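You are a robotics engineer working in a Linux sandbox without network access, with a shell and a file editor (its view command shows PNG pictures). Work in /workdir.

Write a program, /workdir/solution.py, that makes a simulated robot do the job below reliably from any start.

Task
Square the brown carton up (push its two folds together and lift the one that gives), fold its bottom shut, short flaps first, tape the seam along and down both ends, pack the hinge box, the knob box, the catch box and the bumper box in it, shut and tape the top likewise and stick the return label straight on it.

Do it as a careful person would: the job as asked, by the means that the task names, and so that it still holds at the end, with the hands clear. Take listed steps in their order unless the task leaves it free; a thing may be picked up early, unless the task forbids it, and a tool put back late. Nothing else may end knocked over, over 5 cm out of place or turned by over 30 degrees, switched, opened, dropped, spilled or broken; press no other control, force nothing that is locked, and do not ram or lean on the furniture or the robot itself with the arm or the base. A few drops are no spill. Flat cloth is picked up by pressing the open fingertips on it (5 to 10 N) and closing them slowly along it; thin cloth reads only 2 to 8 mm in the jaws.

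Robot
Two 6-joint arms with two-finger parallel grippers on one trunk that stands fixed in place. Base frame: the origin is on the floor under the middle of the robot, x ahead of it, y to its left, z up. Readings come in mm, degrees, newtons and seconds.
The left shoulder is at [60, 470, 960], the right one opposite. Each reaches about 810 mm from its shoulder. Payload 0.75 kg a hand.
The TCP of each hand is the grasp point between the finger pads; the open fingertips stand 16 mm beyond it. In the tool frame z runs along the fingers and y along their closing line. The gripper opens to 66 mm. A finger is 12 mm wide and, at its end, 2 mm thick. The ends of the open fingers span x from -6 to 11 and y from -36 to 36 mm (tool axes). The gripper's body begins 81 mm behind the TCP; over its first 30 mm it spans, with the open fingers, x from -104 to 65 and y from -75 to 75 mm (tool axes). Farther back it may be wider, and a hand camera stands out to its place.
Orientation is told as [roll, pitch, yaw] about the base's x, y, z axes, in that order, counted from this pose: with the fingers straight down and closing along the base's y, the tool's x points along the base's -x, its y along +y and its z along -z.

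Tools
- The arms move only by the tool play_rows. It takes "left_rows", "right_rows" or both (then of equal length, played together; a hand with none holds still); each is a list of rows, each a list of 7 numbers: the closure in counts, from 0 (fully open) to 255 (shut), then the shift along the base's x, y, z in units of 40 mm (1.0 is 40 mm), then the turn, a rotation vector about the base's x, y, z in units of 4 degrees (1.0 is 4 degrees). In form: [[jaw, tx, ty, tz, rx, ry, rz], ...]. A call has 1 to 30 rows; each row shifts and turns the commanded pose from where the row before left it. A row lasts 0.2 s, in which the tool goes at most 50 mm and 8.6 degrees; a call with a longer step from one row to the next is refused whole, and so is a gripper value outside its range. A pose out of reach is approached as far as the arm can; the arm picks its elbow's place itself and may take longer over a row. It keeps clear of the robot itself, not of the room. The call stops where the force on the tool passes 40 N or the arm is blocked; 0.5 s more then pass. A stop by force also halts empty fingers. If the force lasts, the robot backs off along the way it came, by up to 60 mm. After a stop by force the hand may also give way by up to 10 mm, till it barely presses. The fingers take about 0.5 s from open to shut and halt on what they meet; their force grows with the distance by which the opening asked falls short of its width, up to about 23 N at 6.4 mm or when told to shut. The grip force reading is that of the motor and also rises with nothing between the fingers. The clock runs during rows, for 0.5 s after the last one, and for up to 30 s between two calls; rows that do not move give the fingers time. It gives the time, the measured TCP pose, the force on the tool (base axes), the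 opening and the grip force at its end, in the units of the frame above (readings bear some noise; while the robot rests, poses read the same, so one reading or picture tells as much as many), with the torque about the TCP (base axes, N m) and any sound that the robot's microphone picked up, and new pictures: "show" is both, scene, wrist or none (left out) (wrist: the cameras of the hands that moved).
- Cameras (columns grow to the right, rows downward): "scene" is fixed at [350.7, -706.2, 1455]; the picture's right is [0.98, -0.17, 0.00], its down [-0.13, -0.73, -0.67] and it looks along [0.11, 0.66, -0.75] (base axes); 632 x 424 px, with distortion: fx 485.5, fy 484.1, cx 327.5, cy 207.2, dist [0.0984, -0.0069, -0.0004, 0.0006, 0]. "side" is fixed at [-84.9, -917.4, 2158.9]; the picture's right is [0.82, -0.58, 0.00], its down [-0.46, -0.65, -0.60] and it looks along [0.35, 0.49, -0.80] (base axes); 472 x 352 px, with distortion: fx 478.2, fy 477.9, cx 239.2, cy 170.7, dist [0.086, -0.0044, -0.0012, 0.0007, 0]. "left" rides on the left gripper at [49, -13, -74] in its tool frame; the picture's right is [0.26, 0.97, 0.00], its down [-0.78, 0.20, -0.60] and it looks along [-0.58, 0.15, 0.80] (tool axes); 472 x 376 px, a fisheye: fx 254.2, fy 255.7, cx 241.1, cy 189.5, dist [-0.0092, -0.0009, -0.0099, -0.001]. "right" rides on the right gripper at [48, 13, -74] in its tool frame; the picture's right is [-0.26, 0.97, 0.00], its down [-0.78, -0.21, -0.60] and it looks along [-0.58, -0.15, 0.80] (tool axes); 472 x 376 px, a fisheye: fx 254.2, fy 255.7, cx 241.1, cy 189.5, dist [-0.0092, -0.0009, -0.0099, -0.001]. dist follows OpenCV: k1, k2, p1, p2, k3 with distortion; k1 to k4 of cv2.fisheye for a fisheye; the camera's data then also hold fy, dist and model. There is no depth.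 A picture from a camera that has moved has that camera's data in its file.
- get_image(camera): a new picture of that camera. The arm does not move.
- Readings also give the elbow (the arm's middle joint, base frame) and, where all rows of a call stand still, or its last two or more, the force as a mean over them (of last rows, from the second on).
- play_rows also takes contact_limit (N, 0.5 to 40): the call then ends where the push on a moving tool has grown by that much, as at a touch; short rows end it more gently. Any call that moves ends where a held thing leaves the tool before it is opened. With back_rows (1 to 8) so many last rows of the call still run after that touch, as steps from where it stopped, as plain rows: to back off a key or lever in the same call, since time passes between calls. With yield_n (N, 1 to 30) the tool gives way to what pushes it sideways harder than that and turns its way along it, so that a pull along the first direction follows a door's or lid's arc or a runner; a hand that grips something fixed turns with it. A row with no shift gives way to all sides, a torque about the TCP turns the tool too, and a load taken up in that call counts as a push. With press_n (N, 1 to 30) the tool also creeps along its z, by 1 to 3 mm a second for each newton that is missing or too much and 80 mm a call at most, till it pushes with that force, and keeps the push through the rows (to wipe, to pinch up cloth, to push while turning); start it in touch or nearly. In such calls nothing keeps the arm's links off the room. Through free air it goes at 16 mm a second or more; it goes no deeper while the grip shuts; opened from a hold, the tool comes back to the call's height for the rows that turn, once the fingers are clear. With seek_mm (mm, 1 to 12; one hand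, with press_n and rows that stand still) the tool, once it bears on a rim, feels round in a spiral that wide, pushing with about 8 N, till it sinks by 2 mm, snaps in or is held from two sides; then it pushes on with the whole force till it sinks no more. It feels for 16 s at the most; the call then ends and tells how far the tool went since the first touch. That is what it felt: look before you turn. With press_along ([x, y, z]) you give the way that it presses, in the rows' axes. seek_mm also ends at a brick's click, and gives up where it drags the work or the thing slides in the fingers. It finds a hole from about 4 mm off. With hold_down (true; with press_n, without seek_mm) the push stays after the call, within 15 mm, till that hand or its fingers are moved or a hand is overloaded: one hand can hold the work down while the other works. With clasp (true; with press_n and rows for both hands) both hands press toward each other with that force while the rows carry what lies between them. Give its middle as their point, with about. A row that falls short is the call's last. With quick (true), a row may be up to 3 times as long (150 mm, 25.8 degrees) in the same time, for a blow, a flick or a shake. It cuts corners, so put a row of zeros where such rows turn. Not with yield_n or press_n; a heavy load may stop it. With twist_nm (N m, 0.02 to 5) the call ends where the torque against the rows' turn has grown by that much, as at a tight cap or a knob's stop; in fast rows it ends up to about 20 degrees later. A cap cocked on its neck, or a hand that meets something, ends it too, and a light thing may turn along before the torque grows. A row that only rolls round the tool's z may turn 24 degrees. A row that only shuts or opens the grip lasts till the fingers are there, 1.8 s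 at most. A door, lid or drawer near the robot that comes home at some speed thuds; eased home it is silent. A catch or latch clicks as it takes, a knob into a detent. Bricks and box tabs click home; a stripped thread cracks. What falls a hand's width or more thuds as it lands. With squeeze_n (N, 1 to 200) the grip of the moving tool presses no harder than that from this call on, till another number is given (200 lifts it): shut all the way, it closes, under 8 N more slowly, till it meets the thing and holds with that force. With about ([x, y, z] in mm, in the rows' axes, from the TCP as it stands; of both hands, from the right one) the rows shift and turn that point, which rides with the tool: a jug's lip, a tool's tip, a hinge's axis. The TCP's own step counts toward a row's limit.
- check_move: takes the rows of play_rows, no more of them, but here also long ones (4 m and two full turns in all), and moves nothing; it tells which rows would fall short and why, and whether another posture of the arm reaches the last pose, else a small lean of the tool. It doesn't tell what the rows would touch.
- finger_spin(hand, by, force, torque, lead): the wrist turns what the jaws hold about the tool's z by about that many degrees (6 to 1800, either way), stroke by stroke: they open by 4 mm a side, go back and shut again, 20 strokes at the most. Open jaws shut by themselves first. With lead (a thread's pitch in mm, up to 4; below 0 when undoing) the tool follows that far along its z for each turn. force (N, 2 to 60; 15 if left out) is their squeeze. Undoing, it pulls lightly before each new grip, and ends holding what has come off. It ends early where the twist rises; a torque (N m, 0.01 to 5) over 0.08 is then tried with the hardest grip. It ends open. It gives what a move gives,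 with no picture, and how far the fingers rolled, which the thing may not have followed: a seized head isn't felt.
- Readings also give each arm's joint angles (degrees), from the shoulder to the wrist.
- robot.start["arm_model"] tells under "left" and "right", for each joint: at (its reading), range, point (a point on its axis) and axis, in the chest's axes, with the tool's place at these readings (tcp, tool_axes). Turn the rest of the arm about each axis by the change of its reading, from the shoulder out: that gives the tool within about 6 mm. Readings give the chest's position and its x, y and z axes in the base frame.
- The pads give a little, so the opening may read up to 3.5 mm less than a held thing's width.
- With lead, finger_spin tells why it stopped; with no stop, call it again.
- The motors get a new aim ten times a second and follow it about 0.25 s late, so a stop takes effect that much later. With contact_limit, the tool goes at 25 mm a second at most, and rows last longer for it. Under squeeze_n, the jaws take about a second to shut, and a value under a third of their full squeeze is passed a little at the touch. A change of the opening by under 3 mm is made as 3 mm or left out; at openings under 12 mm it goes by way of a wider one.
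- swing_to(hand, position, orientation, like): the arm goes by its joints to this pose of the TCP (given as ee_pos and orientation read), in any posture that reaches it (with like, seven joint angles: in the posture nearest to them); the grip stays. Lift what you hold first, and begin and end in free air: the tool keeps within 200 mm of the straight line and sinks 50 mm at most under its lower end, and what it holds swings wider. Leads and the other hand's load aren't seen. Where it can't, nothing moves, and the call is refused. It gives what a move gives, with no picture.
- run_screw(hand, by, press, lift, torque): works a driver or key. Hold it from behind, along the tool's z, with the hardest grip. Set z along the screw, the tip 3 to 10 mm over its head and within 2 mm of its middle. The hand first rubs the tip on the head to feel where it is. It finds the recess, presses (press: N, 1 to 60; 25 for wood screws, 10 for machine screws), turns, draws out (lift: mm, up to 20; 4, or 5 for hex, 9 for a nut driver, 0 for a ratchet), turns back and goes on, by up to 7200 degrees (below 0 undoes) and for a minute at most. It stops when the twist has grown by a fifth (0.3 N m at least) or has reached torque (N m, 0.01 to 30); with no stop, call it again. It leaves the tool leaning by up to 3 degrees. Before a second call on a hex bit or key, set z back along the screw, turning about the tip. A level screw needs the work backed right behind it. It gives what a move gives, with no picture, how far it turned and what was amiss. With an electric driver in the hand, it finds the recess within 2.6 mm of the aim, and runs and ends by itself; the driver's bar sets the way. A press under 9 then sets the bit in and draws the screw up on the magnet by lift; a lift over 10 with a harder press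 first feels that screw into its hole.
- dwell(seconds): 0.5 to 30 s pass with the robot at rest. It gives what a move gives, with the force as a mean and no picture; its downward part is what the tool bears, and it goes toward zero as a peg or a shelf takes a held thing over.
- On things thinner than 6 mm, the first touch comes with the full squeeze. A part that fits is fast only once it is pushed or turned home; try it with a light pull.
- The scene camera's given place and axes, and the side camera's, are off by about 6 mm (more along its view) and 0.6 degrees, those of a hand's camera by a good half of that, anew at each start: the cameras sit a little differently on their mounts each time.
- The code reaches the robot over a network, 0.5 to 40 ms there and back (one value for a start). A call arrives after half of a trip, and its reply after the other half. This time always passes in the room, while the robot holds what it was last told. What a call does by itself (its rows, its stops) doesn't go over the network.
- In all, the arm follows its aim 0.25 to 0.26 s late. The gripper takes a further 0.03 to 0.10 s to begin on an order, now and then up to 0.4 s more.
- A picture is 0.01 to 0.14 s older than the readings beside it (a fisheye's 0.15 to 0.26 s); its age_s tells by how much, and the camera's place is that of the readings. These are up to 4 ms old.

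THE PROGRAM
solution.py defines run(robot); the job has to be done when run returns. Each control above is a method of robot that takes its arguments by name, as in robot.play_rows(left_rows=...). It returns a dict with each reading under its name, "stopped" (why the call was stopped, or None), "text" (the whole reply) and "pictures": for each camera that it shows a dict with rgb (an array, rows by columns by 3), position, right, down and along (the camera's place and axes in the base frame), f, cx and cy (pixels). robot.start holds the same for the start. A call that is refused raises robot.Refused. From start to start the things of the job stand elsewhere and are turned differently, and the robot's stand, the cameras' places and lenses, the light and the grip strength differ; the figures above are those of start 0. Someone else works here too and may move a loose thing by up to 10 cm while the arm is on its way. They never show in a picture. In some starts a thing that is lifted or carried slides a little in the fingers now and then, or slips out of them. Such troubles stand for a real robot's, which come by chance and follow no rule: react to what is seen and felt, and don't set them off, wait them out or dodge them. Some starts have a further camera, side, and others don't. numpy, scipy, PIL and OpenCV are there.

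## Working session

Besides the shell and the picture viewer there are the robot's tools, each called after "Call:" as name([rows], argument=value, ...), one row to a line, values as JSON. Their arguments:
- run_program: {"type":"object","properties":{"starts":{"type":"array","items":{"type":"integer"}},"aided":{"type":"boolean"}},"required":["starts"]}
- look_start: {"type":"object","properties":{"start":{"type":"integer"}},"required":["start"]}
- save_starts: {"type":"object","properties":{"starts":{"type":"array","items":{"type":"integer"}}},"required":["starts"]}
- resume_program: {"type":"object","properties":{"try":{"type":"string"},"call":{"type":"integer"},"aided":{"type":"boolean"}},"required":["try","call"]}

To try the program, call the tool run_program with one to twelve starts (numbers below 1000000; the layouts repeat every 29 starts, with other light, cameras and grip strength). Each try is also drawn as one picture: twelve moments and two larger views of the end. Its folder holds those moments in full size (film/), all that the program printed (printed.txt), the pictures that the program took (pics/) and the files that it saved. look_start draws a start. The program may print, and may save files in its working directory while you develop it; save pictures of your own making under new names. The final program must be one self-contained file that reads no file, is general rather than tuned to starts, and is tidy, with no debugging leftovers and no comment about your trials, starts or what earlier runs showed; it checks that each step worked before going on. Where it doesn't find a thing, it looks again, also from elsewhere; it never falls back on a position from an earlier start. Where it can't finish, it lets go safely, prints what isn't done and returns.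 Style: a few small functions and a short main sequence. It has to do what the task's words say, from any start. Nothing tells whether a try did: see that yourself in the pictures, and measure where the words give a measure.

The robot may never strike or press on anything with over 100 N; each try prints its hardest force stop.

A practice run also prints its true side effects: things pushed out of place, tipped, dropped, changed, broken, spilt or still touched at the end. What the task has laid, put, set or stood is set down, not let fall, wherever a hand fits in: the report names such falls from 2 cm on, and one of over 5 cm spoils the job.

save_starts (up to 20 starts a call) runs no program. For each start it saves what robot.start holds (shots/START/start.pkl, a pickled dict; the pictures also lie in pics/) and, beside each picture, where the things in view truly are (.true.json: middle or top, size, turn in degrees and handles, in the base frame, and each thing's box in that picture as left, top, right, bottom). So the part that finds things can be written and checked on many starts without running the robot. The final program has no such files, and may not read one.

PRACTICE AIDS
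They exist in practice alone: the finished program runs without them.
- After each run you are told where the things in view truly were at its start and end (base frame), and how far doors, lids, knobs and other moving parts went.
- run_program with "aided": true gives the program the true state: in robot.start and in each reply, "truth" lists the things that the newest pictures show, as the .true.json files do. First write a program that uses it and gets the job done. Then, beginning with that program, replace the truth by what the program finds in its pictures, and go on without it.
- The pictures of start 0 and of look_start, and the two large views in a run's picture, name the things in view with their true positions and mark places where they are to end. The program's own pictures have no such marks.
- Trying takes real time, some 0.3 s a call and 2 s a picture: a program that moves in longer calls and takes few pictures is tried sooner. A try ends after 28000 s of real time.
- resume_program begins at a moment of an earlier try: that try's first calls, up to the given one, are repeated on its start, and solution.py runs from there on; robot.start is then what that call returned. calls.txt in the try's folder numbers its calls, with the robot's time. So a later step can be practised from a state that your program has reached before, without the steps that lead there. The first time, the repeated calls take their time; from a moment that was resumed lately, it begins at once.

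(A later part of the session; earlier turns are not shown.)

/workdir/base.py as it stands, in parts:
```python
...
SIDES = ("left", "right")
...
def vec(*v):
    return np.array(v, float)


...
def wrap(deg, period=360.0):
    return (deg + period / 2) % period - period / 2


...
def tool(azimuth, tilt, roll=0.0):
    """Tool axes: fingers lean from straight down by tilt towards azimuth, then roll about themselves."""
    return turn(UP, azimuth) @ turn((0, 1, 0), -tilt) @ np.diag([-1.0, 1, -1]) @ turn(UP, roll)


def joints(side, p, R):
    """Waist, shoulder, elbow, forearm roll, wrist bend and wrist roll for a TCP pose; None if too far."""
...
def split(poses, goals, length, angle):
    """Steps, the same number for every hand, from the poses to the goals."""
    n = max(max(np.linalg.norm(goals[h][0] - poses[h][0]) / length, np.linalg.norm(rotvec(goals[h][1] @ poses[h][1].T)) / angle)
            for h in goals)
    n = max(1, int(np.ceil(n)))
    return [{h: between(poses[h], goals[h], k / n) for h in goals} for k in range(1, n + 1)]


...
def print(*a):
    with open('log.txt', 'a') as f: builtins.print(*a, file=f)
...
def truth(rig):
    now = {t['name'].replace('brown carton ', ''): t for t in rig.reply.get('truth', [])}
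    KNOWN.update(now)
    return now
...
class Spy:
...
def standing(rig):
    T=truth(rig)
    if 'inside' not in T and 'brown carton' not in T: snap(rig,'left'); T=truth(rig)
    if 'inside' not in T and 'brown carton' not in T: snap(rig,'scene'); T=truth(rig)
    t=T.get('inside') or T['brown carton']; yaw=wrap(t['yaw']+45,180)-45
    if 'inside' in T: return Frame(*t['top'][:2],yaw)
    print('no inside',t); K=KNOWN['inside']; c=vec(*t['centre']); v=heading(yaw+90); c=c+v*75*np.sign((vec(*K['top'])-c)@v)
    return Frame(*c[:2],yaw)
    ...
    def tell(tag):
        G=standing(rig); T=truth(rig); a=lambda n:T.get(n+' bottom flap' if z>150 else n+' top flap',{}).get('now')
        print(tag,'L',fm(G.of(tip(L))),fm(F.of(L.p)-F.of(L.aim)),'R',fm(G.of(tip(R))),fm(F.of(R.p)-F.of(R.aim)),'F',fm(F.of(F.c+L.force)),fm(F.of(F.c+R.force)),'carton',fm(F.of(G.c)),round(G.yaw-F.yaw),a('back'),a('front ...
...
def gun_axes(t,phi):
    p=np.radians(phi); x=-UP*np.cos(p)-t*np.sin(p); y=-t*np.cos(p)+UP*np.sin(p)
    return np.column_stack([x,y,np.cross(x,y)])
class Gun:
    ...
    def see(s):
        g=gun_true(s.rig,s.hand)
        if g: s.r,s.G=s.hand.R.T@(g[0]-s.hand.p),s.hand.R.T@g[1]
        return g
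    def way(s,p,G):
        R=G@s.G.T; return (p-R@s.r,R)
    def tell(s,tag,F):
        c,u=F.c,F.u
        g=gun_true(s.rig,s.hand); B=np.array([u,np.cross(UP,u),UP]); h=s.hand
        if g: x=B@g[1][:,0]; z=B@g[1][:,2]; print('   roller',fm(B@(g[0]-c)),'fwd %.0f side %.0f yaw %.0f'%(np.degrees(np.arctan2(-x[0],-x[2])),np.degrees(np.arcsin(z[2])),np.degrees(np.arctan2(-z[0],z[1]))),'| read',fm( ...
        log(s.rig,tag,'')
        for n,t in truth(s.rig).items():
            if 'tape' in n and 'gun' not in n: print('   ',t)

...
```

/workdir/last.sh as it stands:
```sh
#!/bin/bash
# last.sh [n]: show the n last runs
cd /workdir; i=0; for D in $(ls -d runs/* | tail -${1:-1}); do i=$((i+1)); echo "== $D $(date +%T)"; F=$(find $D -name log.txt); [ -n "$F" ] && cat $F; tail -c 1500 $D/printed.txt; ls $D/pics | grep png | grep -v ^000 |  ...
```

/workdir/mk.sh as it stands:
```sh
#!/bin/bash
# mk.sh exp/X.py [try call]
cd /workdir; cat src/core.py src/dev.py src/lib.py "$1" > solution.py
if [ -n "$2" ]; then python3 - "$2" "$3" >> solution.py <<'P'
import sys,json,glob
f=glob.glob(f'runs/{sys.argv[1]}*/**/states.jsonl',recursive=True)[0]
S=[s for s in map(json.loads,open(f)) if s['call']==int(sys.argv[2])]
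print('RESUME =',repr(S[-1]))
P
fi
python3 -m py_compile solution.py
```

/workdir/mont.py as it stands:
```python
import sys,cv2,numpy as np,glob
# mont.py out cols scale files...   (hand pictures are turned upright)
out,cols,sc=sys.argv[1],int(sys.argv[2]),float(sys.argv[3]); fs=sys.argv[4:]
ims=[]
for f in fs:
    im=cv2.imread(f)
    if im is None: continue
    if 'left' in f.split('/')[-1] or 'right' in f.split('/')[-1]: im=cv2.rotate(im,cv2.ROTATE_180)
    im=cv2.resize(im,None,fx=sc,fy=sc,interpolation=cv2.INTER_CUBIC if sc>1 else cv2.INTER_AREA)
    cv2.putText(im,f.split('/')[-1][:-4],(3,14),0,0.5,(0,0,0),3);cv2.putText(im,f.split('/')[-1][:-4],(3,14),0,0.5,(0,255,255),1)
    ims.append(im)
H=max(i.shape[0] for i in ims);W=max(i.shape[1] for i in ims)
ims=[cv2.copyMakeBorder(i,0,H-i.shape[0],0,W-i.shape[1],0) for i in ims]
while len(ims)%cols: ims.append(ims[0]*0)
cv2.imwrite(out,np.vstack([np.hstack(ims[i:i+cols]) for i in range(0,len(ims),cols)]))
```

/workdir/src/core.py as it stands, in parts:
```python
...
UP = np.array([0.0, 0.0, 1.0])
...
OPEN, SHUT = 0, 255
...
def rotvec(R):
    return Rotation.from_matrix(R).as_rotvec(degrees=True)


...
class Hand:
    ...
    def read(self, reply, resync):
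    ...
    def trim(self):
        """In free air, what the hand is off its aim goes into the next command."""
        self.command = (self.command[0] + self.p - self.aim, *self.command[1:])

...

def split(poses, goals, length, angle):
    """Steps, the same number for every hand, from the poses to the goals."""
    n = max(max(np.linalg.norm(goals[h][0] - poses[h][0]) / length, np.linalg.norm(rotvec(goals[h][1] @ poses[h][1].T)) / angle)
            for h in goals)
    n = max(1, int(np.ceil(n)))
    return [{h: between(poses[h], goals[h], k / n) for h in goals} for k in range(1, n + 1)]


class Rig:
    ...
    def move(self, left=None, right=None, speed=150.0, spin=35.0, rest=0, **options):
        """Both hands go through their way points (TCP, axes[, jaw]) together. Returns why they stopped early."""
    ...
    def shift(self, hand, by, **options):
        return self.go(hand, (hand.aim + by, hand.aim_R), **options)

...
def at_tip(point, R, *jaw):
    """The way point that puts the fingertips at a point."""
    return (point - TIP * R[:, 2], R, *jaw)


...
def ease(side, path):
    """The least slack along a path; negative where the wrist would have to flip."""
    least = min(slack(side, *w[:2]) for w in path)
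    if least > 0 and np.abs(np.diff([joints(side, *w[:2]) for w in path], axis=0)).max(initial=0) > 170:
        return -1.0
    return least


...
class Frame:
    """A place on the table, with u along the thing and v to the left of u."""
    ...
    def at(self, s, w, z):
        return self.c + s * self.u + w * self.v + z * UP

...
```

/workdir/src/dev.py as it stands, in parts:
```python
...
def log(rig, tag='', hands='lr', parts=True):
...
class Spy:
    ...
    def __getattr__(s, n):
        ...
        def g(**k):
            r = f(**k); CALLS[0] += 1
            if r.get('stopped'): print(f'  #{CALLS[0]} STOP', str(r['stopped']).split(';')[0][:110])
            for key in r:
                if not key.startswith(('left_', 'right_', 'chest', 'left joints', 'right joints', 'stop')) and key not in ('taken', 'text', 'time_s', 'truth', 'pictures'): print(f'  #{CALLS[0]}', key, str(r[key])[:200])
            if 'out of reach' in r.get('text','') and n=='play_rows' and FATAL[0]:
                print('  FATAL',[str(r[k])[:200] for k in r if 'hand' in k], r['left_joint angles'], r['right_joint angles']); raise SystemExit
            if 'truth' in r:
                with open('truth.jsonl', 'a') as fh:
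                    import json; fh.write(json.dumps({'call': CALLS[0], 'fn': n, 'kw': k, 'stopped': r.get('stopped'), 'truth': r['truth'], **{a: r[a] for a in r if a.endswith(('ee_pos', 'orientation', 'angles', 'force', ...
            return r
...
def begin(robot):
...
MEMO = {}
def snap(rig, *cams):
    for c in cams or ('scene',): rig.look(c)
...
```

```bash
cd /workdir && ./last.sh | cut -c1-170 | sed 's/lbf.*carton/ c/'
```

```text
== runs/047_start6 20:36:05
   roller -136,-32,137 fwd -3 side -7 yaw -2 | read -136,-32,137 aim -139,-28,147 F 4,-5,-6
[hang] #75 Kbf=88 fbf=89  c:328,-136,866 y-49 t90 inside:386,-86,911 y-49
[hold] #76 l: tip 377,-82,920 e 3,-8,36 F 2,-1,22 w66 | Kbf=90 fbf=90  c:328,-136,866 y-49 t90 inside:386,-86,911 y-49
   roller -154,-6,120 fwd -25 side -1 yaw -1 | read -157,-4,126 aim -150,0,139 F 10,-6,-7
[near] #77 Kbf=90 fbf=90  c:328,-136,866 y-49 t90 inside:386,-86,911 y-49
   roller -122,-9,111 fwd -10 side -1 yaw 1 | read -79,-10,134 aim -40,0,159 F -12,6,-2
[go -40 -20] #78 Kbf=90 fbf=90  c:328,-136,866 y-49 t90 inside:386,-86,911 y-49
    T [0.83, 0.77, 0.0]
  #79 heard rip
   roller -122,-5,127 fwd -8 side -0 yaw 1 | read -77,-7,150 aim -35,0,179 F -7,3,-7
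[go -35 0] #79 Kbf=90 fbf=90  c:328,-136,866 y-49 t90 inside:386,-86,911 y-49
    T [1.0, 0.7, 0.19]
  #80 heard rip
   roller -121,-4,143 fwd -9 side 0 yaw 1 | read -76,-7,164 aim -35,0,191 F -3,-0,-7
[go -35 12] #80 Kbf=90 fbf=90  c:328,-136,866 y-49 t90 inside:386,-86,911 y-49
    T [0.95, 0.72, 0.17]
   roller -123,-4,156 fwd -8 side 0 yaw 1 | read -75,-6,180 aim -35,0,203 F 1,-4,-7
[go -35 24] #81 Kbf=90 fbf=90  c:328,-136,866 y-49 t90 inside:386,-86,911 y-49
    T [0.91, 0.63, 0.1]
   roller -168,-6,142 fwd -18 side -2 yaw -1 | read -162,0,153 aim -160,0,164 F 8,-7,-9
[off] #82 Kbf=90 fbf=90  c:328,-136,866 y-49 t90 inside:386,-86,911 y-49
  #83 STOP stopped in row 4 (right hand): the force on the tool passed its limit at 40 N (the readings are from after the
  #83 heard snap
   roller -158,-45,92 fwd -20 side -6 yaw -2 | read -158,-45,92 aim -158,-45,92 F 4,-2,-6
[hover] #83 Kbf=88 fbf=89  c:328,-136,866 y-49 t90 inside:386,-86,911 y-49
  #84 STOP stopped in row 27 (right hand): the arm was blocked
   roller -142,-72,22 fwd 24 side -7 yaw 13 | read -134,-59,1 aim -134,-59,1 F -1,-3,-4
[near] #84 Kbf=83 fbf=85  c:381,-173,866 y-38 t90 inside:428,-113,911 y-38
   roller 170,-27,173 fwd 95 side 3 yaw 6 | read 141,9,148 aim 135,0,159 F -7,-4,-2
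[go 135 -20] #87 Kbf=76 fbf=53  c:576,-140,869 y24 t90 inside:543,-71,914 y24
    T [-0.57, -0.34, -0.03]
   roller 154,-27,176 fwd 97 side 3 yaw 7 | read 123,7,149 aim 120,0,159 F 7,5,-9
[go 120 -20] #88 Kbf=76 fbf=53  c:575,-140,869 y24 t90 inside:543,-71,914 y24
    T [-0.42, -0.34, 0.17]
   roller 145,-27,176 fwd 97 side 3 yaw 7 | read 113,8,149 aim 110,0,159 F 8,5,-9
[go 110 -20] #89 Kbf=76 fbf=53  c:575,-140,869 y24 t90 inside:543,-71,914 y24
    T [-0.4, -0.33, 0.14]
   roller 134,-27,177 fwd 97 side 3 yaw 7 | read 103,6,150 aim 100,0,159 F 7,5,-9
[go 100 -20] #90 Kbf=76 fbf=53  c:575,-140,869 y24 t90 inside:543,-71,914 y24
    T [-0.44, -0.34, 0.18]
   roller 124,-26,177 fwd 97 side 3 yaw 7 | read 92,6,151 aim 90,0,159 F 7,5,-9
[go 90 -20] #91 Kbf=76 fbf=53  c:575,-140,869 y24 t90 inside:543,-71,914 y24
    T [-0.39, -0.35, 0.16]
   roller 114,-26,177 fwd 97 side 3 yaw 7 | read 82,7,152 aim 80,-0,159 F 6,4,-9
[go 80 -20] #92 Kbf=76 fbf=53  c:575,-140,869 y24 t90 inside:542,-71,914 y24
    T [-0.34, -0.32, 0.18]
   roller 116,-24,177 fwd 97 side 3 yaw 6 | read 83,9,152 aim 80,-0,149 F -5,-4,-0
[go 80 -30] #93 Kbf=76 fbf=53  c:575,-140,869 y24 t90 inside:542,-71,914 y24
    T [-0.27, -0.07, 0.08]
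   roller 117,-25,178 fwd 99 side 3 yaw 7 | read 84,9,150 aim 80,-0,139 F -4,-4,1
[go 80 -40] #94 Kbf=76 fbf=53  c:575,-140,870 y24 t90 inside:542,-71,914 y24
    T [0.01, 0.14, 0.03]
   roller 117,-24,178 fwd 101 side 3 yaw 6 | read 83,11,147 aim 80,-0,129 F -6,-4,3
[go 80 -50] #95 Kbf=76 fbf=53  c:575,-140,870 y24 t90 inside:542,-71,914 y24
    T [0.27, 0.33, -0.03]
   roller 203,-35,150 fwd 88 side 2 yaw 8 | read 177,9,123 aim 170,0,129 F -8,-5,-1
[off] #96 Kbf=76 fbf=53  c:575,-140,870 y24 t90 inside:542,-71,914 y24
  #97 STOP stopped in row 4 (right hand): the force on the tool passed its limit at 40 N (the readings are from after the
   roller 188,-42,106 fwd 87 side -2 yaw 9 | read 162,-1,74 aim 162,-1,74 F -5,-3,-3
[off] #97 Kbf=76 fbf=53  c:576,-140,869 y24 t90 inside:543,-70,914 y24
100_scene 101_left 110_scene 126_scene 127_left 127_scene 
```

```bash
cd /workdir && python3 mont.py v/a.png 2 1.3 P/127_left.png P/127_scene.png; cat > t_js.py <<'E'
import json,sys
from base import *
import builtins; print=builtins.print
# joint speeds of the rows of each call
def pose(d,s): return vec(*d[s+'_ee_pos']),Rotation.from_euler('xyz',d[s+'_orientation'],degrees=True).as_matrix()@tool(0,0)
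import glob
rows_=[]
for run in sorted(glob.glob('runs/0[34]*_start6')):
    try: D=[json.loads(l) for l in open(run+'/truth.jsonl')]
    except: continue
    for s in SIDES:
        prev=None
        for d in D:
            if s+'_ee_pos' not in d: continue
            rows=d['kw'].get(s+'_rows')
            if prev is not None and rows:
                pc,Rc=prev; Q=[joints(s,pc,Rc)]
                n=int(d['stopped'].split('row ')[1].split()[0]) if d['stopped'] and 'row ' in d['stopped'] else 99
                for r in rows[:n]:
                    pc=pc+40*vec(*r[1:4]); Rc=Rotation.from_rotvec(4*vec(*r[4:]),degrees=True).as_matrix()@Rc; Q.append(joints(s,pc,Rc))
                if all(q is not None for q in Q):
                    V=np.abs(wrap(np.diff(Q,axis=0)))*5
                    if V[:,1:3].max()>30 or d['stopped']: rows_.append((run[5:8],d['call'],s,V.max(0),Q[int(V[:,1:3].max(1).argmax())],bool(d['stopped'])))
            prev=pose(d,s)
for r in rows_[-45:]: print(*r)
E
python3 t_js.py
```

```text
031 68 left [ 8. 24. 39. 44. 19. 35.] [-39.  31.  68. -48.  59.  74.] False
031 61 right [15. 25. 35. 46. 32. 37.] [ 37.  11.  77.   6.  86. -52.] False
031 67 right [24. 26. 32.  0.  9. 24.] [40. 16. 71. -1. 92. 39.] False
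032 61 left [ 0. 15. 32.  2. 15. 15.] [-38.  59.  17. -42.  86.  65.] False
032 68 right [30. 29. 43. 45. 31. 66.] [ -9.  24.  59.   6.  92. -45.] False
036 48 left [ 4. 11. 35.  6. 31. 10.] [-40.  22.  67. -17.  76. -43.] False
036 40 right [11. 37. 12. 53. 36. 29.] [  51.    2.  138. -161.   26.   94.] False
036 43 right [ 13.  15.  33. 530.  57. 528.] [  39.    6.  103.   44.   17. -121.] False
036 48 right [  8.  13.  33. 812.  30. 812.] [18. 11. 81. 22. 82.  7.] False
036 63 right [ 2. 38. 55. 26. 28. 15.] [ -8.  24.  59.   5.  92. -45.] False
037 47 left [ 4. 10. 31.  3. 32. 25.] [-64.   4.  91.   6.  62.  77.] False
037 57 left [ 4. 43. 67. 11. 32. 21.] [-42.  37.  56. -44.  63.  68.] False
037 43 right [ 11.  18.  35.  99.  38. 103.] [ 47.  12.  86. -14.  45. -56.] False
037 47 right [ 6. 10. 39.  4. 32. 23.] [ 20.  34.  51.  24. 101. -13.] False
037 52 right [19. 31. 41. 31. 34. 32.] [ 22.  34.  46.  22. 105. -10.] False
037 62 right [ 1. 37. 51. 25. 26. 14.] [-10.  21.  61.   6.  93. -46.] False
038 47 left [ 5. 10. 31.  3. 31. 36.] [-65.   6.  89.   7.  65.  74.] False
038 57 left [ 1. 37. 63. 14. 32. 27.] [-42.  35.  59. -44.  61.  69.] False
038 78 left [12. 48. 52. 45. 29. 67.] [-37.  39.  67. -48.  58.  83.] False
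038 43 right [10. 10. 33. 91. 37. 95.] [ 48.  14.  86. -13.  46. -55.] False
038 47 right [ 8. 11. 42.  5. 32. 34.] [ 21.  36.  47.  22. 103. -14.] False
038 52 right [18. 32. 43. 30. 35. 32.] [ 23.  35.  43.  20. 106. -11.] False
038 62 right [ 1. 38. 52. 25. 27. 14.] [-10.  22.  60.   5.  93. -46.] False
040 63 left [ 7. 47. 76.  6. 38. 20.] [-42.  37.  56. -40.  64.  65.] False
040 68 right [ 1. 37. 51. 25. 27. 14.] [ -9.  22.  61.   5.  92. -46.] False
044 100 left [17. 53. 72. 67. 40. 94.] [-42.  48.  55. -45.  63.  81.] False
045 85 right [ 5. 17. 32.  3. 11.  8.] [ 94.  37.  41. -50.  78.  42.] False
046 78 right [ 2. 33. 45.  9.  6. 24.] [-14.  41.  59.  80.  89. -25.] False
046 92 right [ 4. 49. 57. 14. 16. 29.] [-15.  54.  33.  68.  91. -28.] True
047 98 left [13. 40. 74. 59. 38. 82.] [-47.  37.  57. -46.  59.  70.] False
047 83 right [ 4. 46. 60.  3. 14. 24.] [ 93.  38.  37. -51.  80.  37.] True
047 84 right [ 14.  20.  32. 101.  17. 101.] [ 95.  35.  52. -50.  77.  44.] True
047 97 right [ 3. 31. 24.  7.  7. 12.] [-16.  62.  51.  88.  89. -29.] True
```

View /workdir/v/a.png

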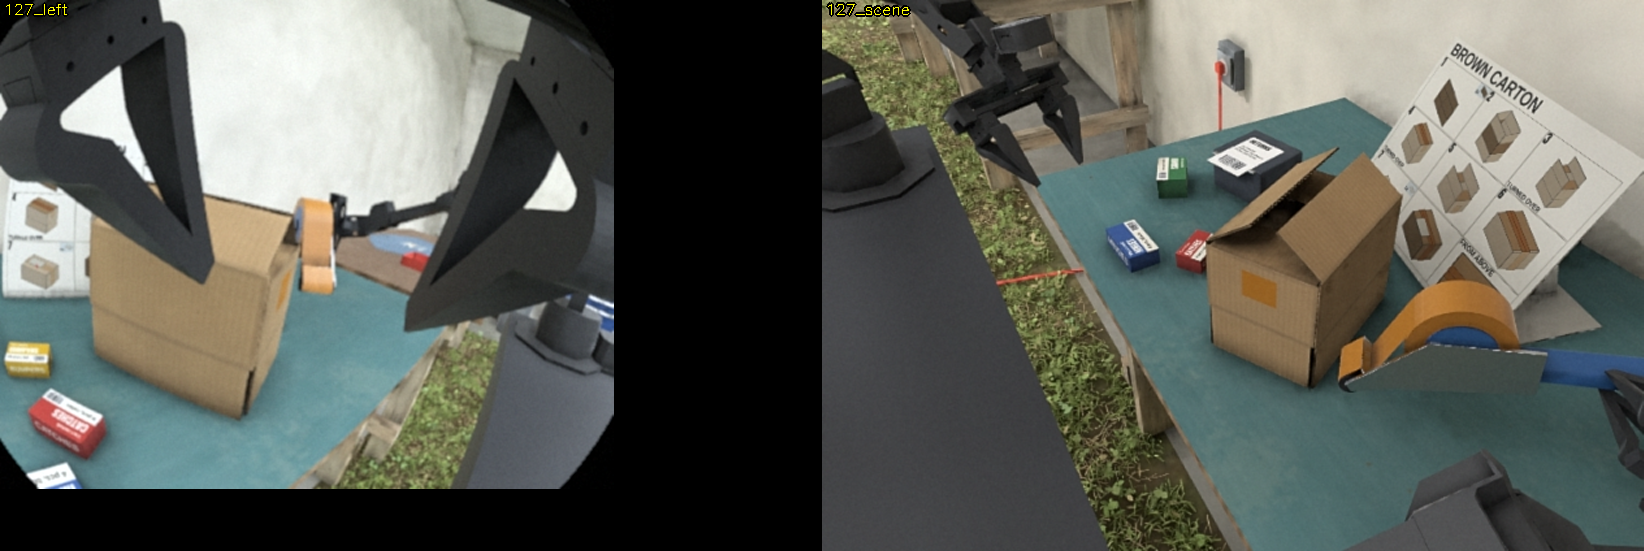

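```bash
cd /workdir && python3 - <<'E'
s=open('src/core.py').read()
s=s.replace('''def split(poses, goals, length, angle):
    """Steps, the same number for every hand, from the poses to the goals."""
    n = max(max(np.linalg.norm(goals[h][0] - poses[h][0]) / length, np.linalg.norm(rotvec(goals[h][1] @ poses[h][1].T)) / angle)
            for h in goals)
    n = max(1, int(np.ceil(n)))
''','''def rows_needed(side, a, b, length, angle):
    """Rows from one pose to another within a step's length and angle, and within what shoulder and elbow do with ease."""
    n = max(np.linalg.norm(b[0] - a[0]) / length, np.linalg.norm(rotvec(b[1] @ a[1].T)) / angle)
    qa, qb = joints(side, *a[:2]), joints(side, *b[:2])
    return n if qa is None or qb is None else max(n, abs(qb[1] - qa[1]) / np.interp(qb[1], (25, 55), (7, 4)), abs(qb[2] - qa[2]) / 9)


def split(poses, goals, length, angle):
    """Steps, the same number for every hand, from the poses to the goals."""
    n = max(1, int(np.ceil(max(rows_needed(h.name, poses[h], goals[h], length, angle) for h in goals))))
''')
open('src/core.py','w').write(s)
s=open('src/dev.py').read()
s=s.replace("            if 'truth' in r:\n","            if r.get('stopped') and FATAL[0] and 'contact_limit' not in k: raise SystemExit\n            if 'truth' in r:\n")
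open('src/dev.py','w').write(s)
E
cat > exp/g9.py <<'E'
def run(robot):
    rig=begin(robot); L,R=rig.left,rig.right
    F=standing(rig); F=Frame(*F.at(3.5,0,0)[:2],F.yaw); Z=179
    snap(rig,'left'); gun=Gun(rig,R); gun.tell('hang',F)
    P=lambda s,z,phi,w=0: gun.way(F.at(s,w,Z+z),gun_axes(F.u,phi))
    A=lambda s,w,z,jaw,az=58: at_tip(F.at(s,w,Z+z),tool(F.yaw-az,45),jaw)
    def go(*ws,speed=40,**k):
        rig.move(right=[P(*w) for w in ws],speed=speed,spin=25,**k); gun.tell('go %s'%(ws[-1],),F); print('    T',rig.reply['right_ft_torque'],R.width); return 'rip' in str(rig.reply.get('heard'))
    rig.shift(L,-28*UP); log(rig,'hold','l')
    go((-150,-35,-8)); R.trim()
    for s in (-90,-80,-70,-60,-50,-40):
        if go((s,-40,-8),(s,-28,-8)): break
    go((s,-50,-8),(s,-6,-8)); go((-135,-6,0),(-135,25,0),(-106,25,5),(-106,0,5)); go((-80,0,5))
    go((-80,25,5),(-55,25,5)) 
    rig.move(left=[A(-15,0,25,OPEN),A(-15,55,25,SHUT),A(-15,55,-30,SHUT)],speed=70); log(rig,'aside','l')
    go((-30,25,15),(-30,0,15),(20,0,30),(100,0,60),speed=60,show='scene')
    go((112,0,70),(116,25,80),(150,25,95)); go((150,-5,95)); R.trim()
    for s in (115,105,95,85):
        if go((s,-5,95),(s,-15,95)): break
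    go((s,-50,95)); go((170,-50,90),(200,30,50),(250,30,10,-60),speed=80,show='scene')
    rig.move(left=[(L.aim+70*UP,L.aim_R),at_tip(F.at(-230,30,Z+20),tool(F.yaw-15,40),OPEN)],show='both')
E
./mk.sh exp/g9.py 040 74
```

```text
(no output)
```

Call:
resume_program(try="040_start6", call=74, aided=true)

```text
start 6: the program ran to its end; ended at 201 s after 23 calls; force stops 0; side effects: return gun is still touched; return carton back bottom is still touched; return carton front bottom is still touched; picture: runs/048_start6/film.png
truly, at the start (base frame, mm): brown carton middle [493.0, -78.0, 742.0], turned -79.0 degrees; hinge box middle [391.0, 192.0, 755.0], turned 93.0 degrees; brown carton inside top [450.0, -86.0, 818.0], turned -79.0 degrees; knob box middle [530.0, 343.0, 760.0], turned -116.0 degrees; catch box middle [477.0, 127.0, 754.0], turned 36.0 degrees; bumper box middle [597.0, 144.0, 752.0], turned -108.0 degrees; return label middle [637.0, 261.0, 815.0], turned -75.0 degrees; brown carton front bottom flap middle [406.0, -94.0, 742.0], turned to 0.0 degrees (shut 90.0, open 0.0); brown carton left bottom flap middle [404.0, -59.0, 748.0], turned to 0.0 degrees (shut 90.0, open 0.0); brown carton back bottom flap middle [434.0, -242.0, 751.0], turned to 0.0 degrees (shut 90.0, open 0.0); label feeder middle [663.0, 268.0, 777.0], turned -75.0 degrees; brown carton right bottom flap middle [444.0, -275.0, 744.0], turned to -0.0 degrees (shut 90.0, open 0.0); brown carton left wall middle [487.0, -43.0, 748.0], turned to 2.0 degrees (shut 90.0, open 0.0); brown carton back wall middle [521.0, -225.0, 751.0], turned to 178.0 degrees (shut 90.0, open 0.0); brown carton right wall middle [528.0, -260.0, 744.0], turned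 to 2.0 degrees (shut 90.0, open 0.0); brown carton left top flap middle [570.0, -28.0, 748.0], turned to 0.0 degrees (shut 90.0, open 0.0)
truly, at the end (base frame, mm): brown carton middle [326.0, 37.0, 882.0], turned 0.0 degrees; hinge box middle [388.0, 226.0, 755.0], turned 88.0 degrees; brown carton inside top [316.0, 117.0, 921.0], turned 0.0 degrees; knob box middle [530.0, 343.0, 760.0], turned -116.0 degrees; catch box middle [471.0, 191.0, 754.0], turned -17.0 degrees; bumper box middle [597.0, 144.0, 752.0], turned -108.0 degrees; return label middle [637.0, 261.0, 815.0], turned -75.0 degrees; brown carton left bottom flap middle [244.0, 117.0, 902.0], turned to 95.2 degrees (shut 90.0, open 0.0); brown carton front bottom flap middle [307.0, 63.0, 961.0], turned to 33.3 degrees (shut 90.0, open 0.0); brown carton back bottom flap middle [312.0, 158.0, 937.0], turned to 70.6 degrees (shut 90.0, open 0.0); brown carton left wall middle [217.0, 114.0, 851.0], turned to 90.2 degrees (shut 90.0, open 0.0); brown carton right bottom flap middle [388.0, 116.0, 937.0], turned to 94.4 degrees (shut 90.0, open 0.0); blue tape gun middle [465.0, -306.0, 1108.0], turned -179.0 degrees; brown carton back wall middle [327.0, 191.0, 873.0], turned to 89.8 degrees (shut 90.0, open 0.0); brown carton right wall middle [435.0, 114.0, 903.0], turned to 90.2 degrees (shut 90.0, open 0.0); brown carton left top flap middle [237.0, 110.0, 769.0], turned to -0.0 degrees (shut 90.0, open 0.0)
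truly, parts that move: brown carton front bottom flap turns from 90 (shut) to 0 (open) degrees: 0 at the start, 0 to 90.5 on the way, 33.3 at the end; brown carton left bottom flap turns from 90 (shut) to 0 (open) degrees: 0 at the start, 0 to 101.4 on the way, 95.2 at the end; brown carton back bottom flap turns from 90 (shut) to 0 (open) degrees: 0 at the start, 0 to 90.9 on the way, 70.6 at the end; brown carton right bottom flap turns from 90 (shut) to 0 (open) degrees: -0 at the start, -0 to 98 on the way, 94.4 at the end; brown carton left wall turns from 90 (shut) to 0 (open) degrees: 2 at the start, 2 to 91.2 on the way, 90.2 at the end; brown carton back wall turns from 90 (shut) to 0 (open) degrees: 178 at the start, 88.8 to 178 on the way, 89.8 at the end; brown carton right wall turns from 90 (shut) to 0 (open) degrees: 2 at the start, 2 to 91.2 on the way, 90.2 at the end; brown carton left top flap turns from 90 (shut) to 0 (open) degrees: 0 at the start, 0 to 0 on the way, -0 at the end
```

```bash
cd /workdir && ./last.sh | cut -c1-170 | sed 's/lbf.*carton/ c/'
```

```text
== runs/048_start6 20:39:37
   roller -139,-32,137 fwd -3 side -7 yaw -2 | read -139,-32,137 aim -143,-28,147 F 4,-5,-6
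[hang] #75 Kbf=88 fbf=89  c:328,-136,866 y-49 t90 inside:386,-86,911 y-49
[hold] #76 l: tip 377,-82,920 e 3,-8,36 F 2,-2,22 w66 | Kbf=90 fbf=90  c:328,-136,866 y-49 t90 inside:386,-86,911 y-49
   roller -147,0,135 fwd -9 side -1 yaw 1 | read -152,-2,135 aim -150,0,144 F 5,-5,-6
[go (-150, -35, -8)] #77 Kbf=90 fbf=90  c:328,-136,866 y-49 t90 inside:386,-86,911 y-49
    T [-0.02, 0.12, 0.02] 21.7
   roller -126,-8,138 fwd -2 side -1 yaw -0 | read -115,-9,141 aim -90,0,151 F -4,2,-8
[go (-90, -28, -8)] #78 Kbf=90 fbf=90  c:328,-136,866 y-49 t90 inside:386,-86,911 y-49
    T [0.56, 0.36, 0.13] 22.0
   roller -125,-8,136 fwd -1 side -1 yaw -1 | read -109,-9,140 aim -80,0,151 F -4,1,-7
[go (-80, -28, -8)] #79 Kbf=90 fbf=90  c:328,-136,866 y-49 t90 inside:386,-86,911 y-49
    T [0.66, 0.46, 0.16] 22.4
  #80 heard rip
   roller -126,-8,135 fwd 2 side -1 yaw -1 | read -101,-8,140 aim -70,0,151 F -4,1,-7
[go (-70, -28, -8)] #80 Kbf=90 fbf=90  c:328,-136,866 y-49 t90 inside:386,-86,911 y-49
    T [0.73, 0.47, 0.15] 22.4
   roller -125,-9,162 fwd 2 side -1 yaw -1 | read -99,-7,168 aim -70,0,173 F -0,-5,-7
[go (-70, -6, -8)] #81 Kbf=90 fbf=90  c:328,-136,866 y-49 t90 inside:386,-86,911 y-49
    T [0.63, 0.41, 0.08] 22.8
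  #82 heard snap, rip
   roller -110,-6,190 fwd 6 side -1 yaw -1 | read -104,1,190 aim -106,0,179 F -4,4,6
[go (-106, 0, 5)] #82 Kbf=90 fbf=90  c:328,-136,866 y-49 t90 inside:386,-86,911 y-49
    T [-0.23, 0.18, -0.06] 21.7
   roller -115,-2,189 fwd 9 side 1 yaw -0 | read -106,-3,187 aim -80,0,179 F -7,5,5
[go (-80, 0, 5)] #83 Kbf=90 fbf=90  c:328,-136,866 y-49 t90 inside:386,-86,911 y-49
    T [0.41, 0.25, 0.12] 21.7
   roller -100,-7,204 fwd 11 side -1 yaw -1 | read -86,-9,201 aim -55,0,204 F -7,7,1
[go (-55, 25, 5)] #84 Kbf=90 fbf=90  c:328,-136,866 y-49 t90 inside:386,-86,911 y-49
    T [0.37, 0.45, 0.07] 22.0
  #85 heard rip
[aside] #85 l: tip 421,-47,916 e 1,-5,26 F 0,3,19 w0 | Kbf=91 fbf=55  c:376,-105,866 y-62 t90 inside:444,-69,911 y-62
   roller 111,-40,205 fwd 60 side -3 yaw 9 | read 107,-4,170 aim 100,-0,179 F -5,-6,-5
[go (100, 0, 60)] #87 Kbf=91 fbf=53  c:378,-104,866 y-62 t90 inside:446,-68,911 y-62
    T [-0.44, -0.14, 0.07] 21.7
   roller 173,-40,216 fwd 92 side 4 yaw 9 | read 151,2,186 aim 150,0,204 F -9,-5,-2
[go (150, 25, 95)] #88 Kbf=91 fbf=53  c:378,-104,866 y-62 t90 inside:446,-68,911 y-62
    T [-0.55, -0.36, -0.05] 21.7
   roller 174,-41,193 fwd 93 side 3 yaw 9 | read 151,1,162 aim 150,0,174 F -7,-5,-2
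[go (150, -5, 95)] #89 Kbf=91 fbf=53  c:378,-104,866 y-62 t90 inside:446,-68,911 y-62
    T [-0.5, -0.33, -0.09] 21.7
   roller 138,-38,186 fwd 93 side 4 yaw 8 | read 114,-2,154 aim 115,0,164 F -2,-2,-3
[go (115, -15, 95)] #90 Kbf=91 fbf=53  c:378,-104,866 y-62 t90 inside:446,-68,911 y-62
    T [-0.38, -0.38, 0.18] 21.7
   roller 129,-39,186 fwd 93 side 3 yaw 9 | read 105,-2,155 aim 105,0,164 F -1,-1,-3
[go (105, -15, 95)] #91 Kbf=91 fbf=53  c:378,-104,866 y-62 t90 inside:446,-68,911 y-62
    T [-0.32, -0.38, 0.11] 21.7
   roller 127,-45,185 fwd 93 side 4 yaw 9 | read 101,-4,155 aim 95,0,164 F -4,-4,-2
[go (95, -15, 95)] #92 Kbf=91 fbf=51  c:378,-104,866 y-62 t90 inside:446,-68,911 y-62
    T [-0.4, -0.35, 0.3] 22.0
   roller 126,-44,182 fwd 92 side 5 yaw 9 | read 100,-1,157 aim 85,0,164 F -2,-5,-0
[go (85, -15, 95)] #93 Kbf=91 fbf=50  c:377,-104,866 y-62 t90 inside:445,-68,911 y-62
    T [-0.4, -0.22, 0.0] 22.0
   roller 125,-44,181 fwd 99 side 4 yaw 8 | read 98,2,142 aim 85,0,129 F -1,-3,3
[go (85, -50, 95)] #94 Kbf=91 fbf=50  c:377,-104,866 y-62 t90 inside:445,-68,911 y-62
    T [0.32, 0.4, -0.1] 21.7
   roller 238,-113,222 fwd 11 side -12 yaw 5 | read 255,-64,206 aim 250,-60,209 F 4,6,-0
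[go (250, 30, 10, -60)] #96 Kbf=91 fbf=50  c:377,-104,866 y-62 t90 inside:445,-68,911 y-62
    T [-0.11, -0.06, 0.07] 21.7
100_scene 101_left 114_scene 115_scene 124_scene 125_scene 126_left 126_scene 
```

```bash
cd /workdir && ls runs/048_start6/film; python3 mont.py v/a.png 3 0.85 runs/048_start6/film/0[3-7]*.png P/125_scene.png
```

```text
00_141s.png
01_146s.png
02_156s.png
03_167s.png
04_174s.png
05_176s.png
06_176s.png
07_185s.png
08_196s.png
09_197s.png
10_201s.png
11_201s.png
```

View /workdir/v/a.png

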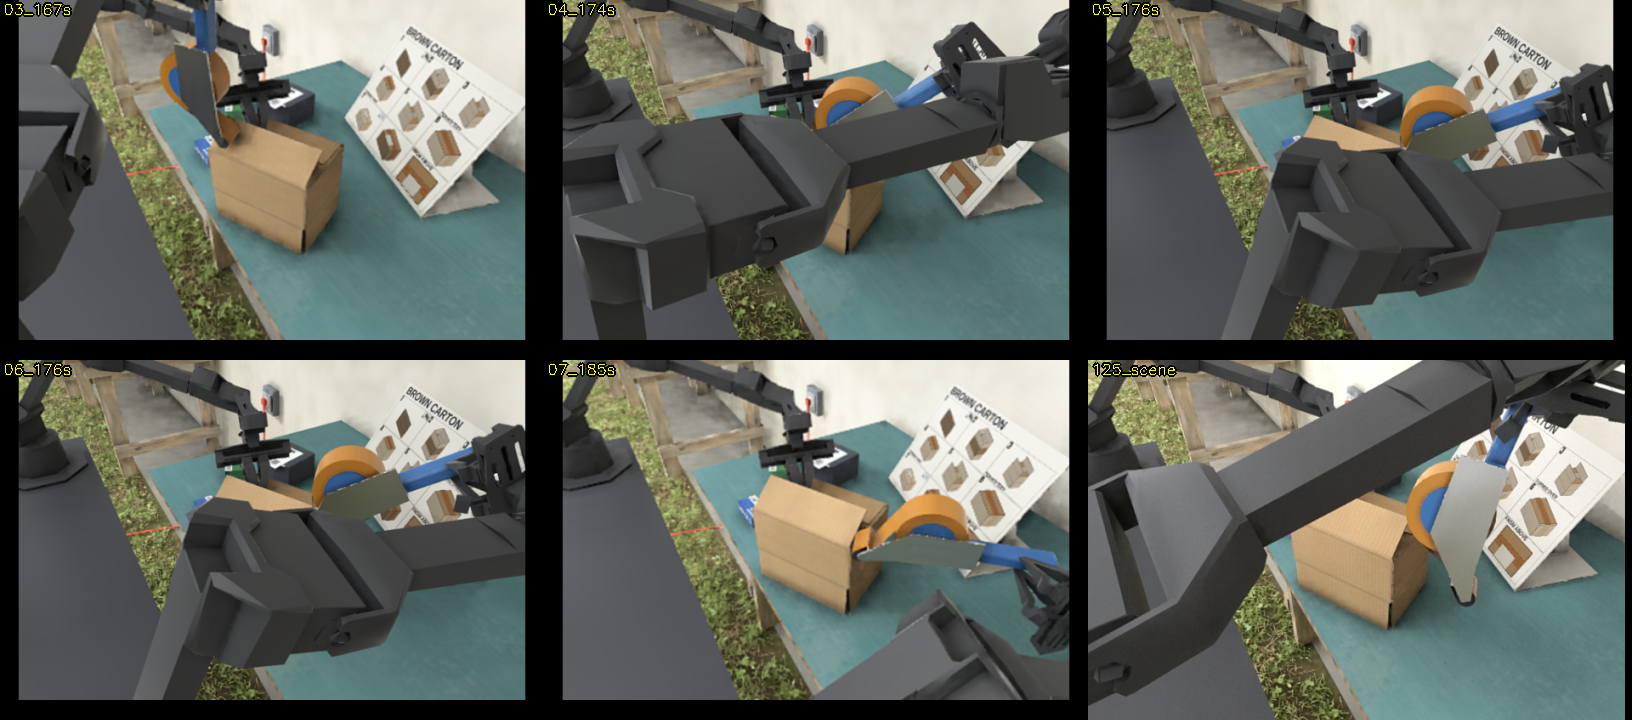

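```bash
cd /workdir && cat > exp/g10.py <<'E'
def run(robot):
    rig=begin(robot); L,R=rig.left,rig.right
    F=standing(rig); F=Frame(*F.at(3.5,0,0)[:2],F.yaw); Z=179
    P=lambda s,z,phi,w=0: gun.way(F.at(s,w,Z+z),gun_axes(F.u,phi))
    A=lambda s,w,z,jaw,az=20: at_tip(F.at(s,w,Z+z),tool(F.yaw-az,45),jaw)
    def go(*ws,speed=40,**k):
        rig.move(right=[P(*w) for w in ws],speed=speed,spin=25,**k); gun.tell('go %s'%(ws[-1],),F); print('    T',rig.reply['right_ft_torque'],R.width); return 'rip' in str(rig.reply.get('heard'))
    rig.move(left=A(-75,0,70,OPEN),rest=2); L.trim(); rig.move(left=[A(-75,0,0,OPEN),A(-75,0,-25,OPEN)],speed=60,show='wrist'); log(rig,'hold','l')
    F=standing(rig); F=Frame(*F.at(3.5,0,0)[:2],F.yaw)
    MEMO['gy']=-np.sign(R.R[:,1]@F.u); gun=Gun(rig,R)
    go((60,60,30,-150),(0,50,40),speed=120,show='scene'); gun.see(); go((-10,30,40)); R.trim()
    go((-10,0,40),(10,0,40)); go((10,22,40),(30,22,40),(30,0,40),(35,0,40)); snap(rig,'left')
    go((35,22,40),(70,22,40),(70,0,40),(80,0,40)); snap(rig,'left')
    go((100,0,55),(112,0,70)); go((112,20,80),(140,20,95)); go((140,-15,95))
    for s in (112,102,92,82):
        if go((s,-15,95)): break
    go((s,-50,95)); snap(rig,'left'); go((170,-50,90)); go((200,30,50),(290,60,10,-60),speed=80,show='scene')
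    snap(rig,'left')
E
./mk.sh exp/g10.py 040 70; sed -n 68,73p runs/040_start6/calls.txt
```

```text
68 132.5 s play_rows
69 135.6 s play_rows
70 137.3 s play_rows
71 139.1 s play_rows
72 141.4 s play_rows
73 141.4 s get_image
```

Call:
resume_program(try="040_start6", call=70, aided=true)

```text
start 6: the program ran to its end; ended at 171 s after 18 calls; force stops 1, the hardest at 40 N; side effects: return carton back bottom is still touched; return carton front bottom is still touched; return gun is still touched; picture: runs/049_start6/film.png
truly, at the start (base frame, mm): brown carton middle [493.0, -78.0, 742.0], turned -79.0 degrees; hinge box middle [391.0, 192.0, 755.0], turned 93.0 degrees; brown carton inside top [450.0, -86.0, 818.0], turned -79.0 degrees; knob box middle [530.0, 343.0, 760.0], turned -116.0 degrees; catch box middle [477.0, 127.0, 754.0], turned 36.0 degrees; bumper box middle [597.0, 144.0, 752.0], turned -108.0 degrees; return label middle [637.0, 261.0, 815.0], turned -75.0 degrees; brown carton front bottom flap middle [406.0, -94.0, 742.0], turned to 0.0 degrees (shut 90.0, open 0.0); brown carton left bottom flap middle [404.0, -59.0, 748.0], turned to 0.0 degrees (shut 90.0, open 0.0); brown carton back bottom flap middle [434.0, -242.0, 751.0], turned to 0.0 degrees (shut 90.0, open 0.0); label feeder middle [663.0, 268.0, 777.0], turned -75.0 degrees; brown carton right bottom flap middle [444.0, -275.0, 744.0], turned to -0.0 degrees (shut 90.0, open 0.0); brown carton left wall middle [487.0, -43.0, 748.0], turned to 2.0 degrees (shut 90.0, open 0.0); brown carton back wall middle [521.0, -225.0, 751.0], turned to 178.0 degrees (shut 90.0, open 0.0); brown carton right wall middle [528.0, -260.0, 744.0],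 turned to 2.0 degrees (shut 90.0, open 0.0); brown carton left top flap middle [570.0, -28.0, 748.0], turned to 0.0 degrees (shut 90.0, open 0.0)
truly, at the end (base frame, mm): brown carton middle [327.0, -136.0, 866.0], turned -47.0 degrees; hinge box middle [391.0, 192.0, 755.0], turned 93.0 degrees; brown carton inside top [383.0, -84.0, 911.0], turned -47.0 degrees; knob box middle [530.0, 343.0, 760.0], turned -116.0 degrees; catch box middle [477.0, 127.0, 754.0], turned 36.0 degrees; bumper box middle [597.0, 144.0, 752.0], turned -108.0 degrees; return label middle [637.0, 261.0, 815.0], turned -75.0 degrees; brown carton left bottom flap middle [334.0, -33.0, 910.0], turned to 94.9 degrees (shut 90.0, open 0.0); brown carton left wall middle [309.0, -4.0, 866.0], turned to 88.0 degrees (shut 90.0, open 0.0); brown carton back bottom flap middle [415.0, -61.0, 918.0], turned to 88.9 degrees (shut 90.0, open 0.0); brown carton front bottom flap middle [355.0, -110.0, 917.0], turned to 89.5 degrees (shut 90.0, open 0.0); brown carton back wall middle [443.0, -35.0, 866.0], turned to 92.0 degrees (shut 90.0, open 0.0); blue tape gun middle [585.0, -310.0, 901.0], turned 133.0 degrees; brown carton right bottom flap middle [436.0, -139.0, 910.0], turned to 94.1 degrees (shut 90.0, open 0.0); brown carton left top flap middle [309.0, -4.0, 781.0], turned to -0.0 degrees (shut 90.0, open 0.0); brown carton back top flap middle [442.0, -36.0, 778.0], turned to 1.4 degrees (shut 90.0, open 0.0)
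truly, parts that move: brown carton front bottom flap turns from 90 (shut) to 0 (open) degrees: 0 at the start, -1.4 to 90.5 on the way, 89.5 at the end; brown carton left bottom flap turns from 90 (shut) to 0 (open) degrees: 0 at the start, 0 to 102.4 on the way, 94.9 at the end; brown carton back bottom flap turns from 90 (shut) to 0 (open) degrees: 0 at the start, -1.6 to 90.5 on the way, 88.9 at the end; brown carton right bottom flap turns from 90 (shut) to 0 (open) degrees: -0 at the start, -0 to 102.5 on the way, 94.1 at the end; brown carton left wall turns from 90 (shut) to 0 (open) degrees: 2 at the start, 2 to 89 on the way, 88 at the end; brown carton back wall turns from 90 (shut) to 0 (open) degrees: 178 at the start, 91 to 178 on the way, 92 at the end; brown carton right wall turns from 90 (shut) to 0 (open) degrees: 2 at the start, 2 to 89 on the way, 89 at the end; brown carton left top flap turns from 90 (shut) to 0 (open) degrees: 0 at the start, 0 to 0 on the way, -0 at the end
```

```bash
cd /workdir && ./last.sh | cut -c1-170 | sed 's/lbf.*carton/ c/'; python3 mont.py v/a.png 3 1.1 $(ls P/*left.png | tail -5) $(ls P/*scene.png | tail -1)
```

```text
== runs/049_start6 20:43:55
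[hold] #72 l: tip 341,-39,920 e 5,-7,26 F 1,-2,17 w66 | Kbf=90 fbf=90  c:327,-136,866 y-47 t90 inside:383,-84,911 y-47
   roller 13,-17,213 fwd 37 side -4 yaw 1 | read 10,-1,212 aim 0,0,229 F -2,-5,-6
[go (0, 50, 40)] #73 Kbf=90 fbf=90  c:327,-136,866 y-47 t90 inside:383,-84,911 y-47
    T [-0.48, -0.22, 0.11] 21.7
   roller -2,-1,192 fwd 39 side -1 yaw 1 | read -2,-3,190 aim -10,0,209 F 4,7,-2
[go (-10, 30, 40)] #74 Kbf=90 fbf=90  c:327,-136,866 y-47 t90 inside:383,-84,911 y-47
    T [-0.49, -0.22, 0.09] 21.7
  #75 heard rip
   roller 9,2,190 fwd 40 side 0 yaw -0 | read 9,-2,187 aim 10,0,179 F -4,-4,-4
[go (10, 0, 40)] #75 Kbf=90 fbf=90  c:327,-136,866 y-47 t90 inside:383,-84,911 y-47
    T [-0.05, -0.15, -0.12] 21.7
   roller 32,2,190 fwd 40 side 0 yaw -0 | read 33,-3,187 aim 35,0,179 F -4,-4,-3
[go (35, 0, 40)] #76 Kbf=90 fbf=90  c:327,-136,866 y-47 t90 inside:383,-84,911 y-47
    T [-0.09, -0.02, -0.01] 21.7
   roller 80,2,190 fwd 40 side 0 yaw -0 | read 81,-3,186 aim 80,0,179 F -4,-4,-5
[go (80, 0, 40)] #78 Kbf=90 fbf=90  c:327,-136,866 y-47 t90 inside:383,-84,911 y-47
    T [-0.07, -0.11, -0.12] 21.7
  #80 heard snap
   roller 120,0,182 fwd 67 side 1 yaw 0 | read 115,-4,173 aim 112,0,179 F -5,-5,-3
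[go (112, 0, 70)] #80 Kbf=90 fbf=90  c:327,-136,866 y-47 t90 inside:383,-84,911 y-47
    T [-0.61, -0.27, -0.05] 21.7
   roller 143,-0,201 fwd 91 side 2 yaw -0 | read 136,0,191 aim 140,0,199 F -7,-5,-2
[go (140, 20, 95)] #81 Kbf=90 fbf=90  c:327,-136,866 y-47 t90 inside:383,-84,911 y-47
    T [-0.58, -0.32, -0.1] 21.7
   roller 144,3,171 fwd 92 side 2 yaw -1 | read 137,0,160 aim 140,0,164 F -6,-3,-1
[go (140, -15, 95)] #82 Kbf=90 fbf=90  c:327,-136,866 y-47 t90 inside:383,-84,911 y-47
    T [-0.5, -0.3, 0.03] 21.7
   roller 123,2,168 fwd 93 side 2 yaw -2 | read 114,-3,158 aim 112,0,164 F 10,5,-9
[go (112, -15, 95)] #83 Kbf=90 fbf=90  c:325,-136,867 y-47 t90 inside:381,-83,912 y-47
    T [-0.47, -0.29, 0.14] 21.7
  #84 heard rip
   roller 120,3,171 fwd 93 side 2 yaw -2 | read 110,-2,159 aim 102,0,164 F 12,5,-8
[go (102, -15, 95)] #84 Kbf=90 fbf=90  c:323,-135,867 y-47 t89 inside:378,-82,913 y-47
    T [-0.41, -0.24, 0.22] 21.7
   roller 122,5,141 fwd 92 side 2 yaw -2 | read 112,-1,129 aim 102,0,129 F -3,-4,0
[go (102, -50, 95)] #85 Kbf=90 fbf=90  c:324,-135,867 y-47 t89 inside:379,-82,912 y-47
    T [-0.44, -0.23, 0.02] 21.7
   roller 175,2,134 fwd 87 side 3 yaw -1 | read 168,1,125 aim 170,0,129 F -9,-6,-1
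[go (170, -50, 90)] #87 Kbf=90 fbf=90  c:327,-136,866 y-47 t90 inside:383,-84,911 y-47
    T [-0.44, -0.39, -0.14] 21.7
  #88 STOP stopped in row 5 (right hand): the force on the tool passed its limit at 40 N (the readings are from after the
096_left 098_scene 102_left 105_left 113_left 115_scene 
```

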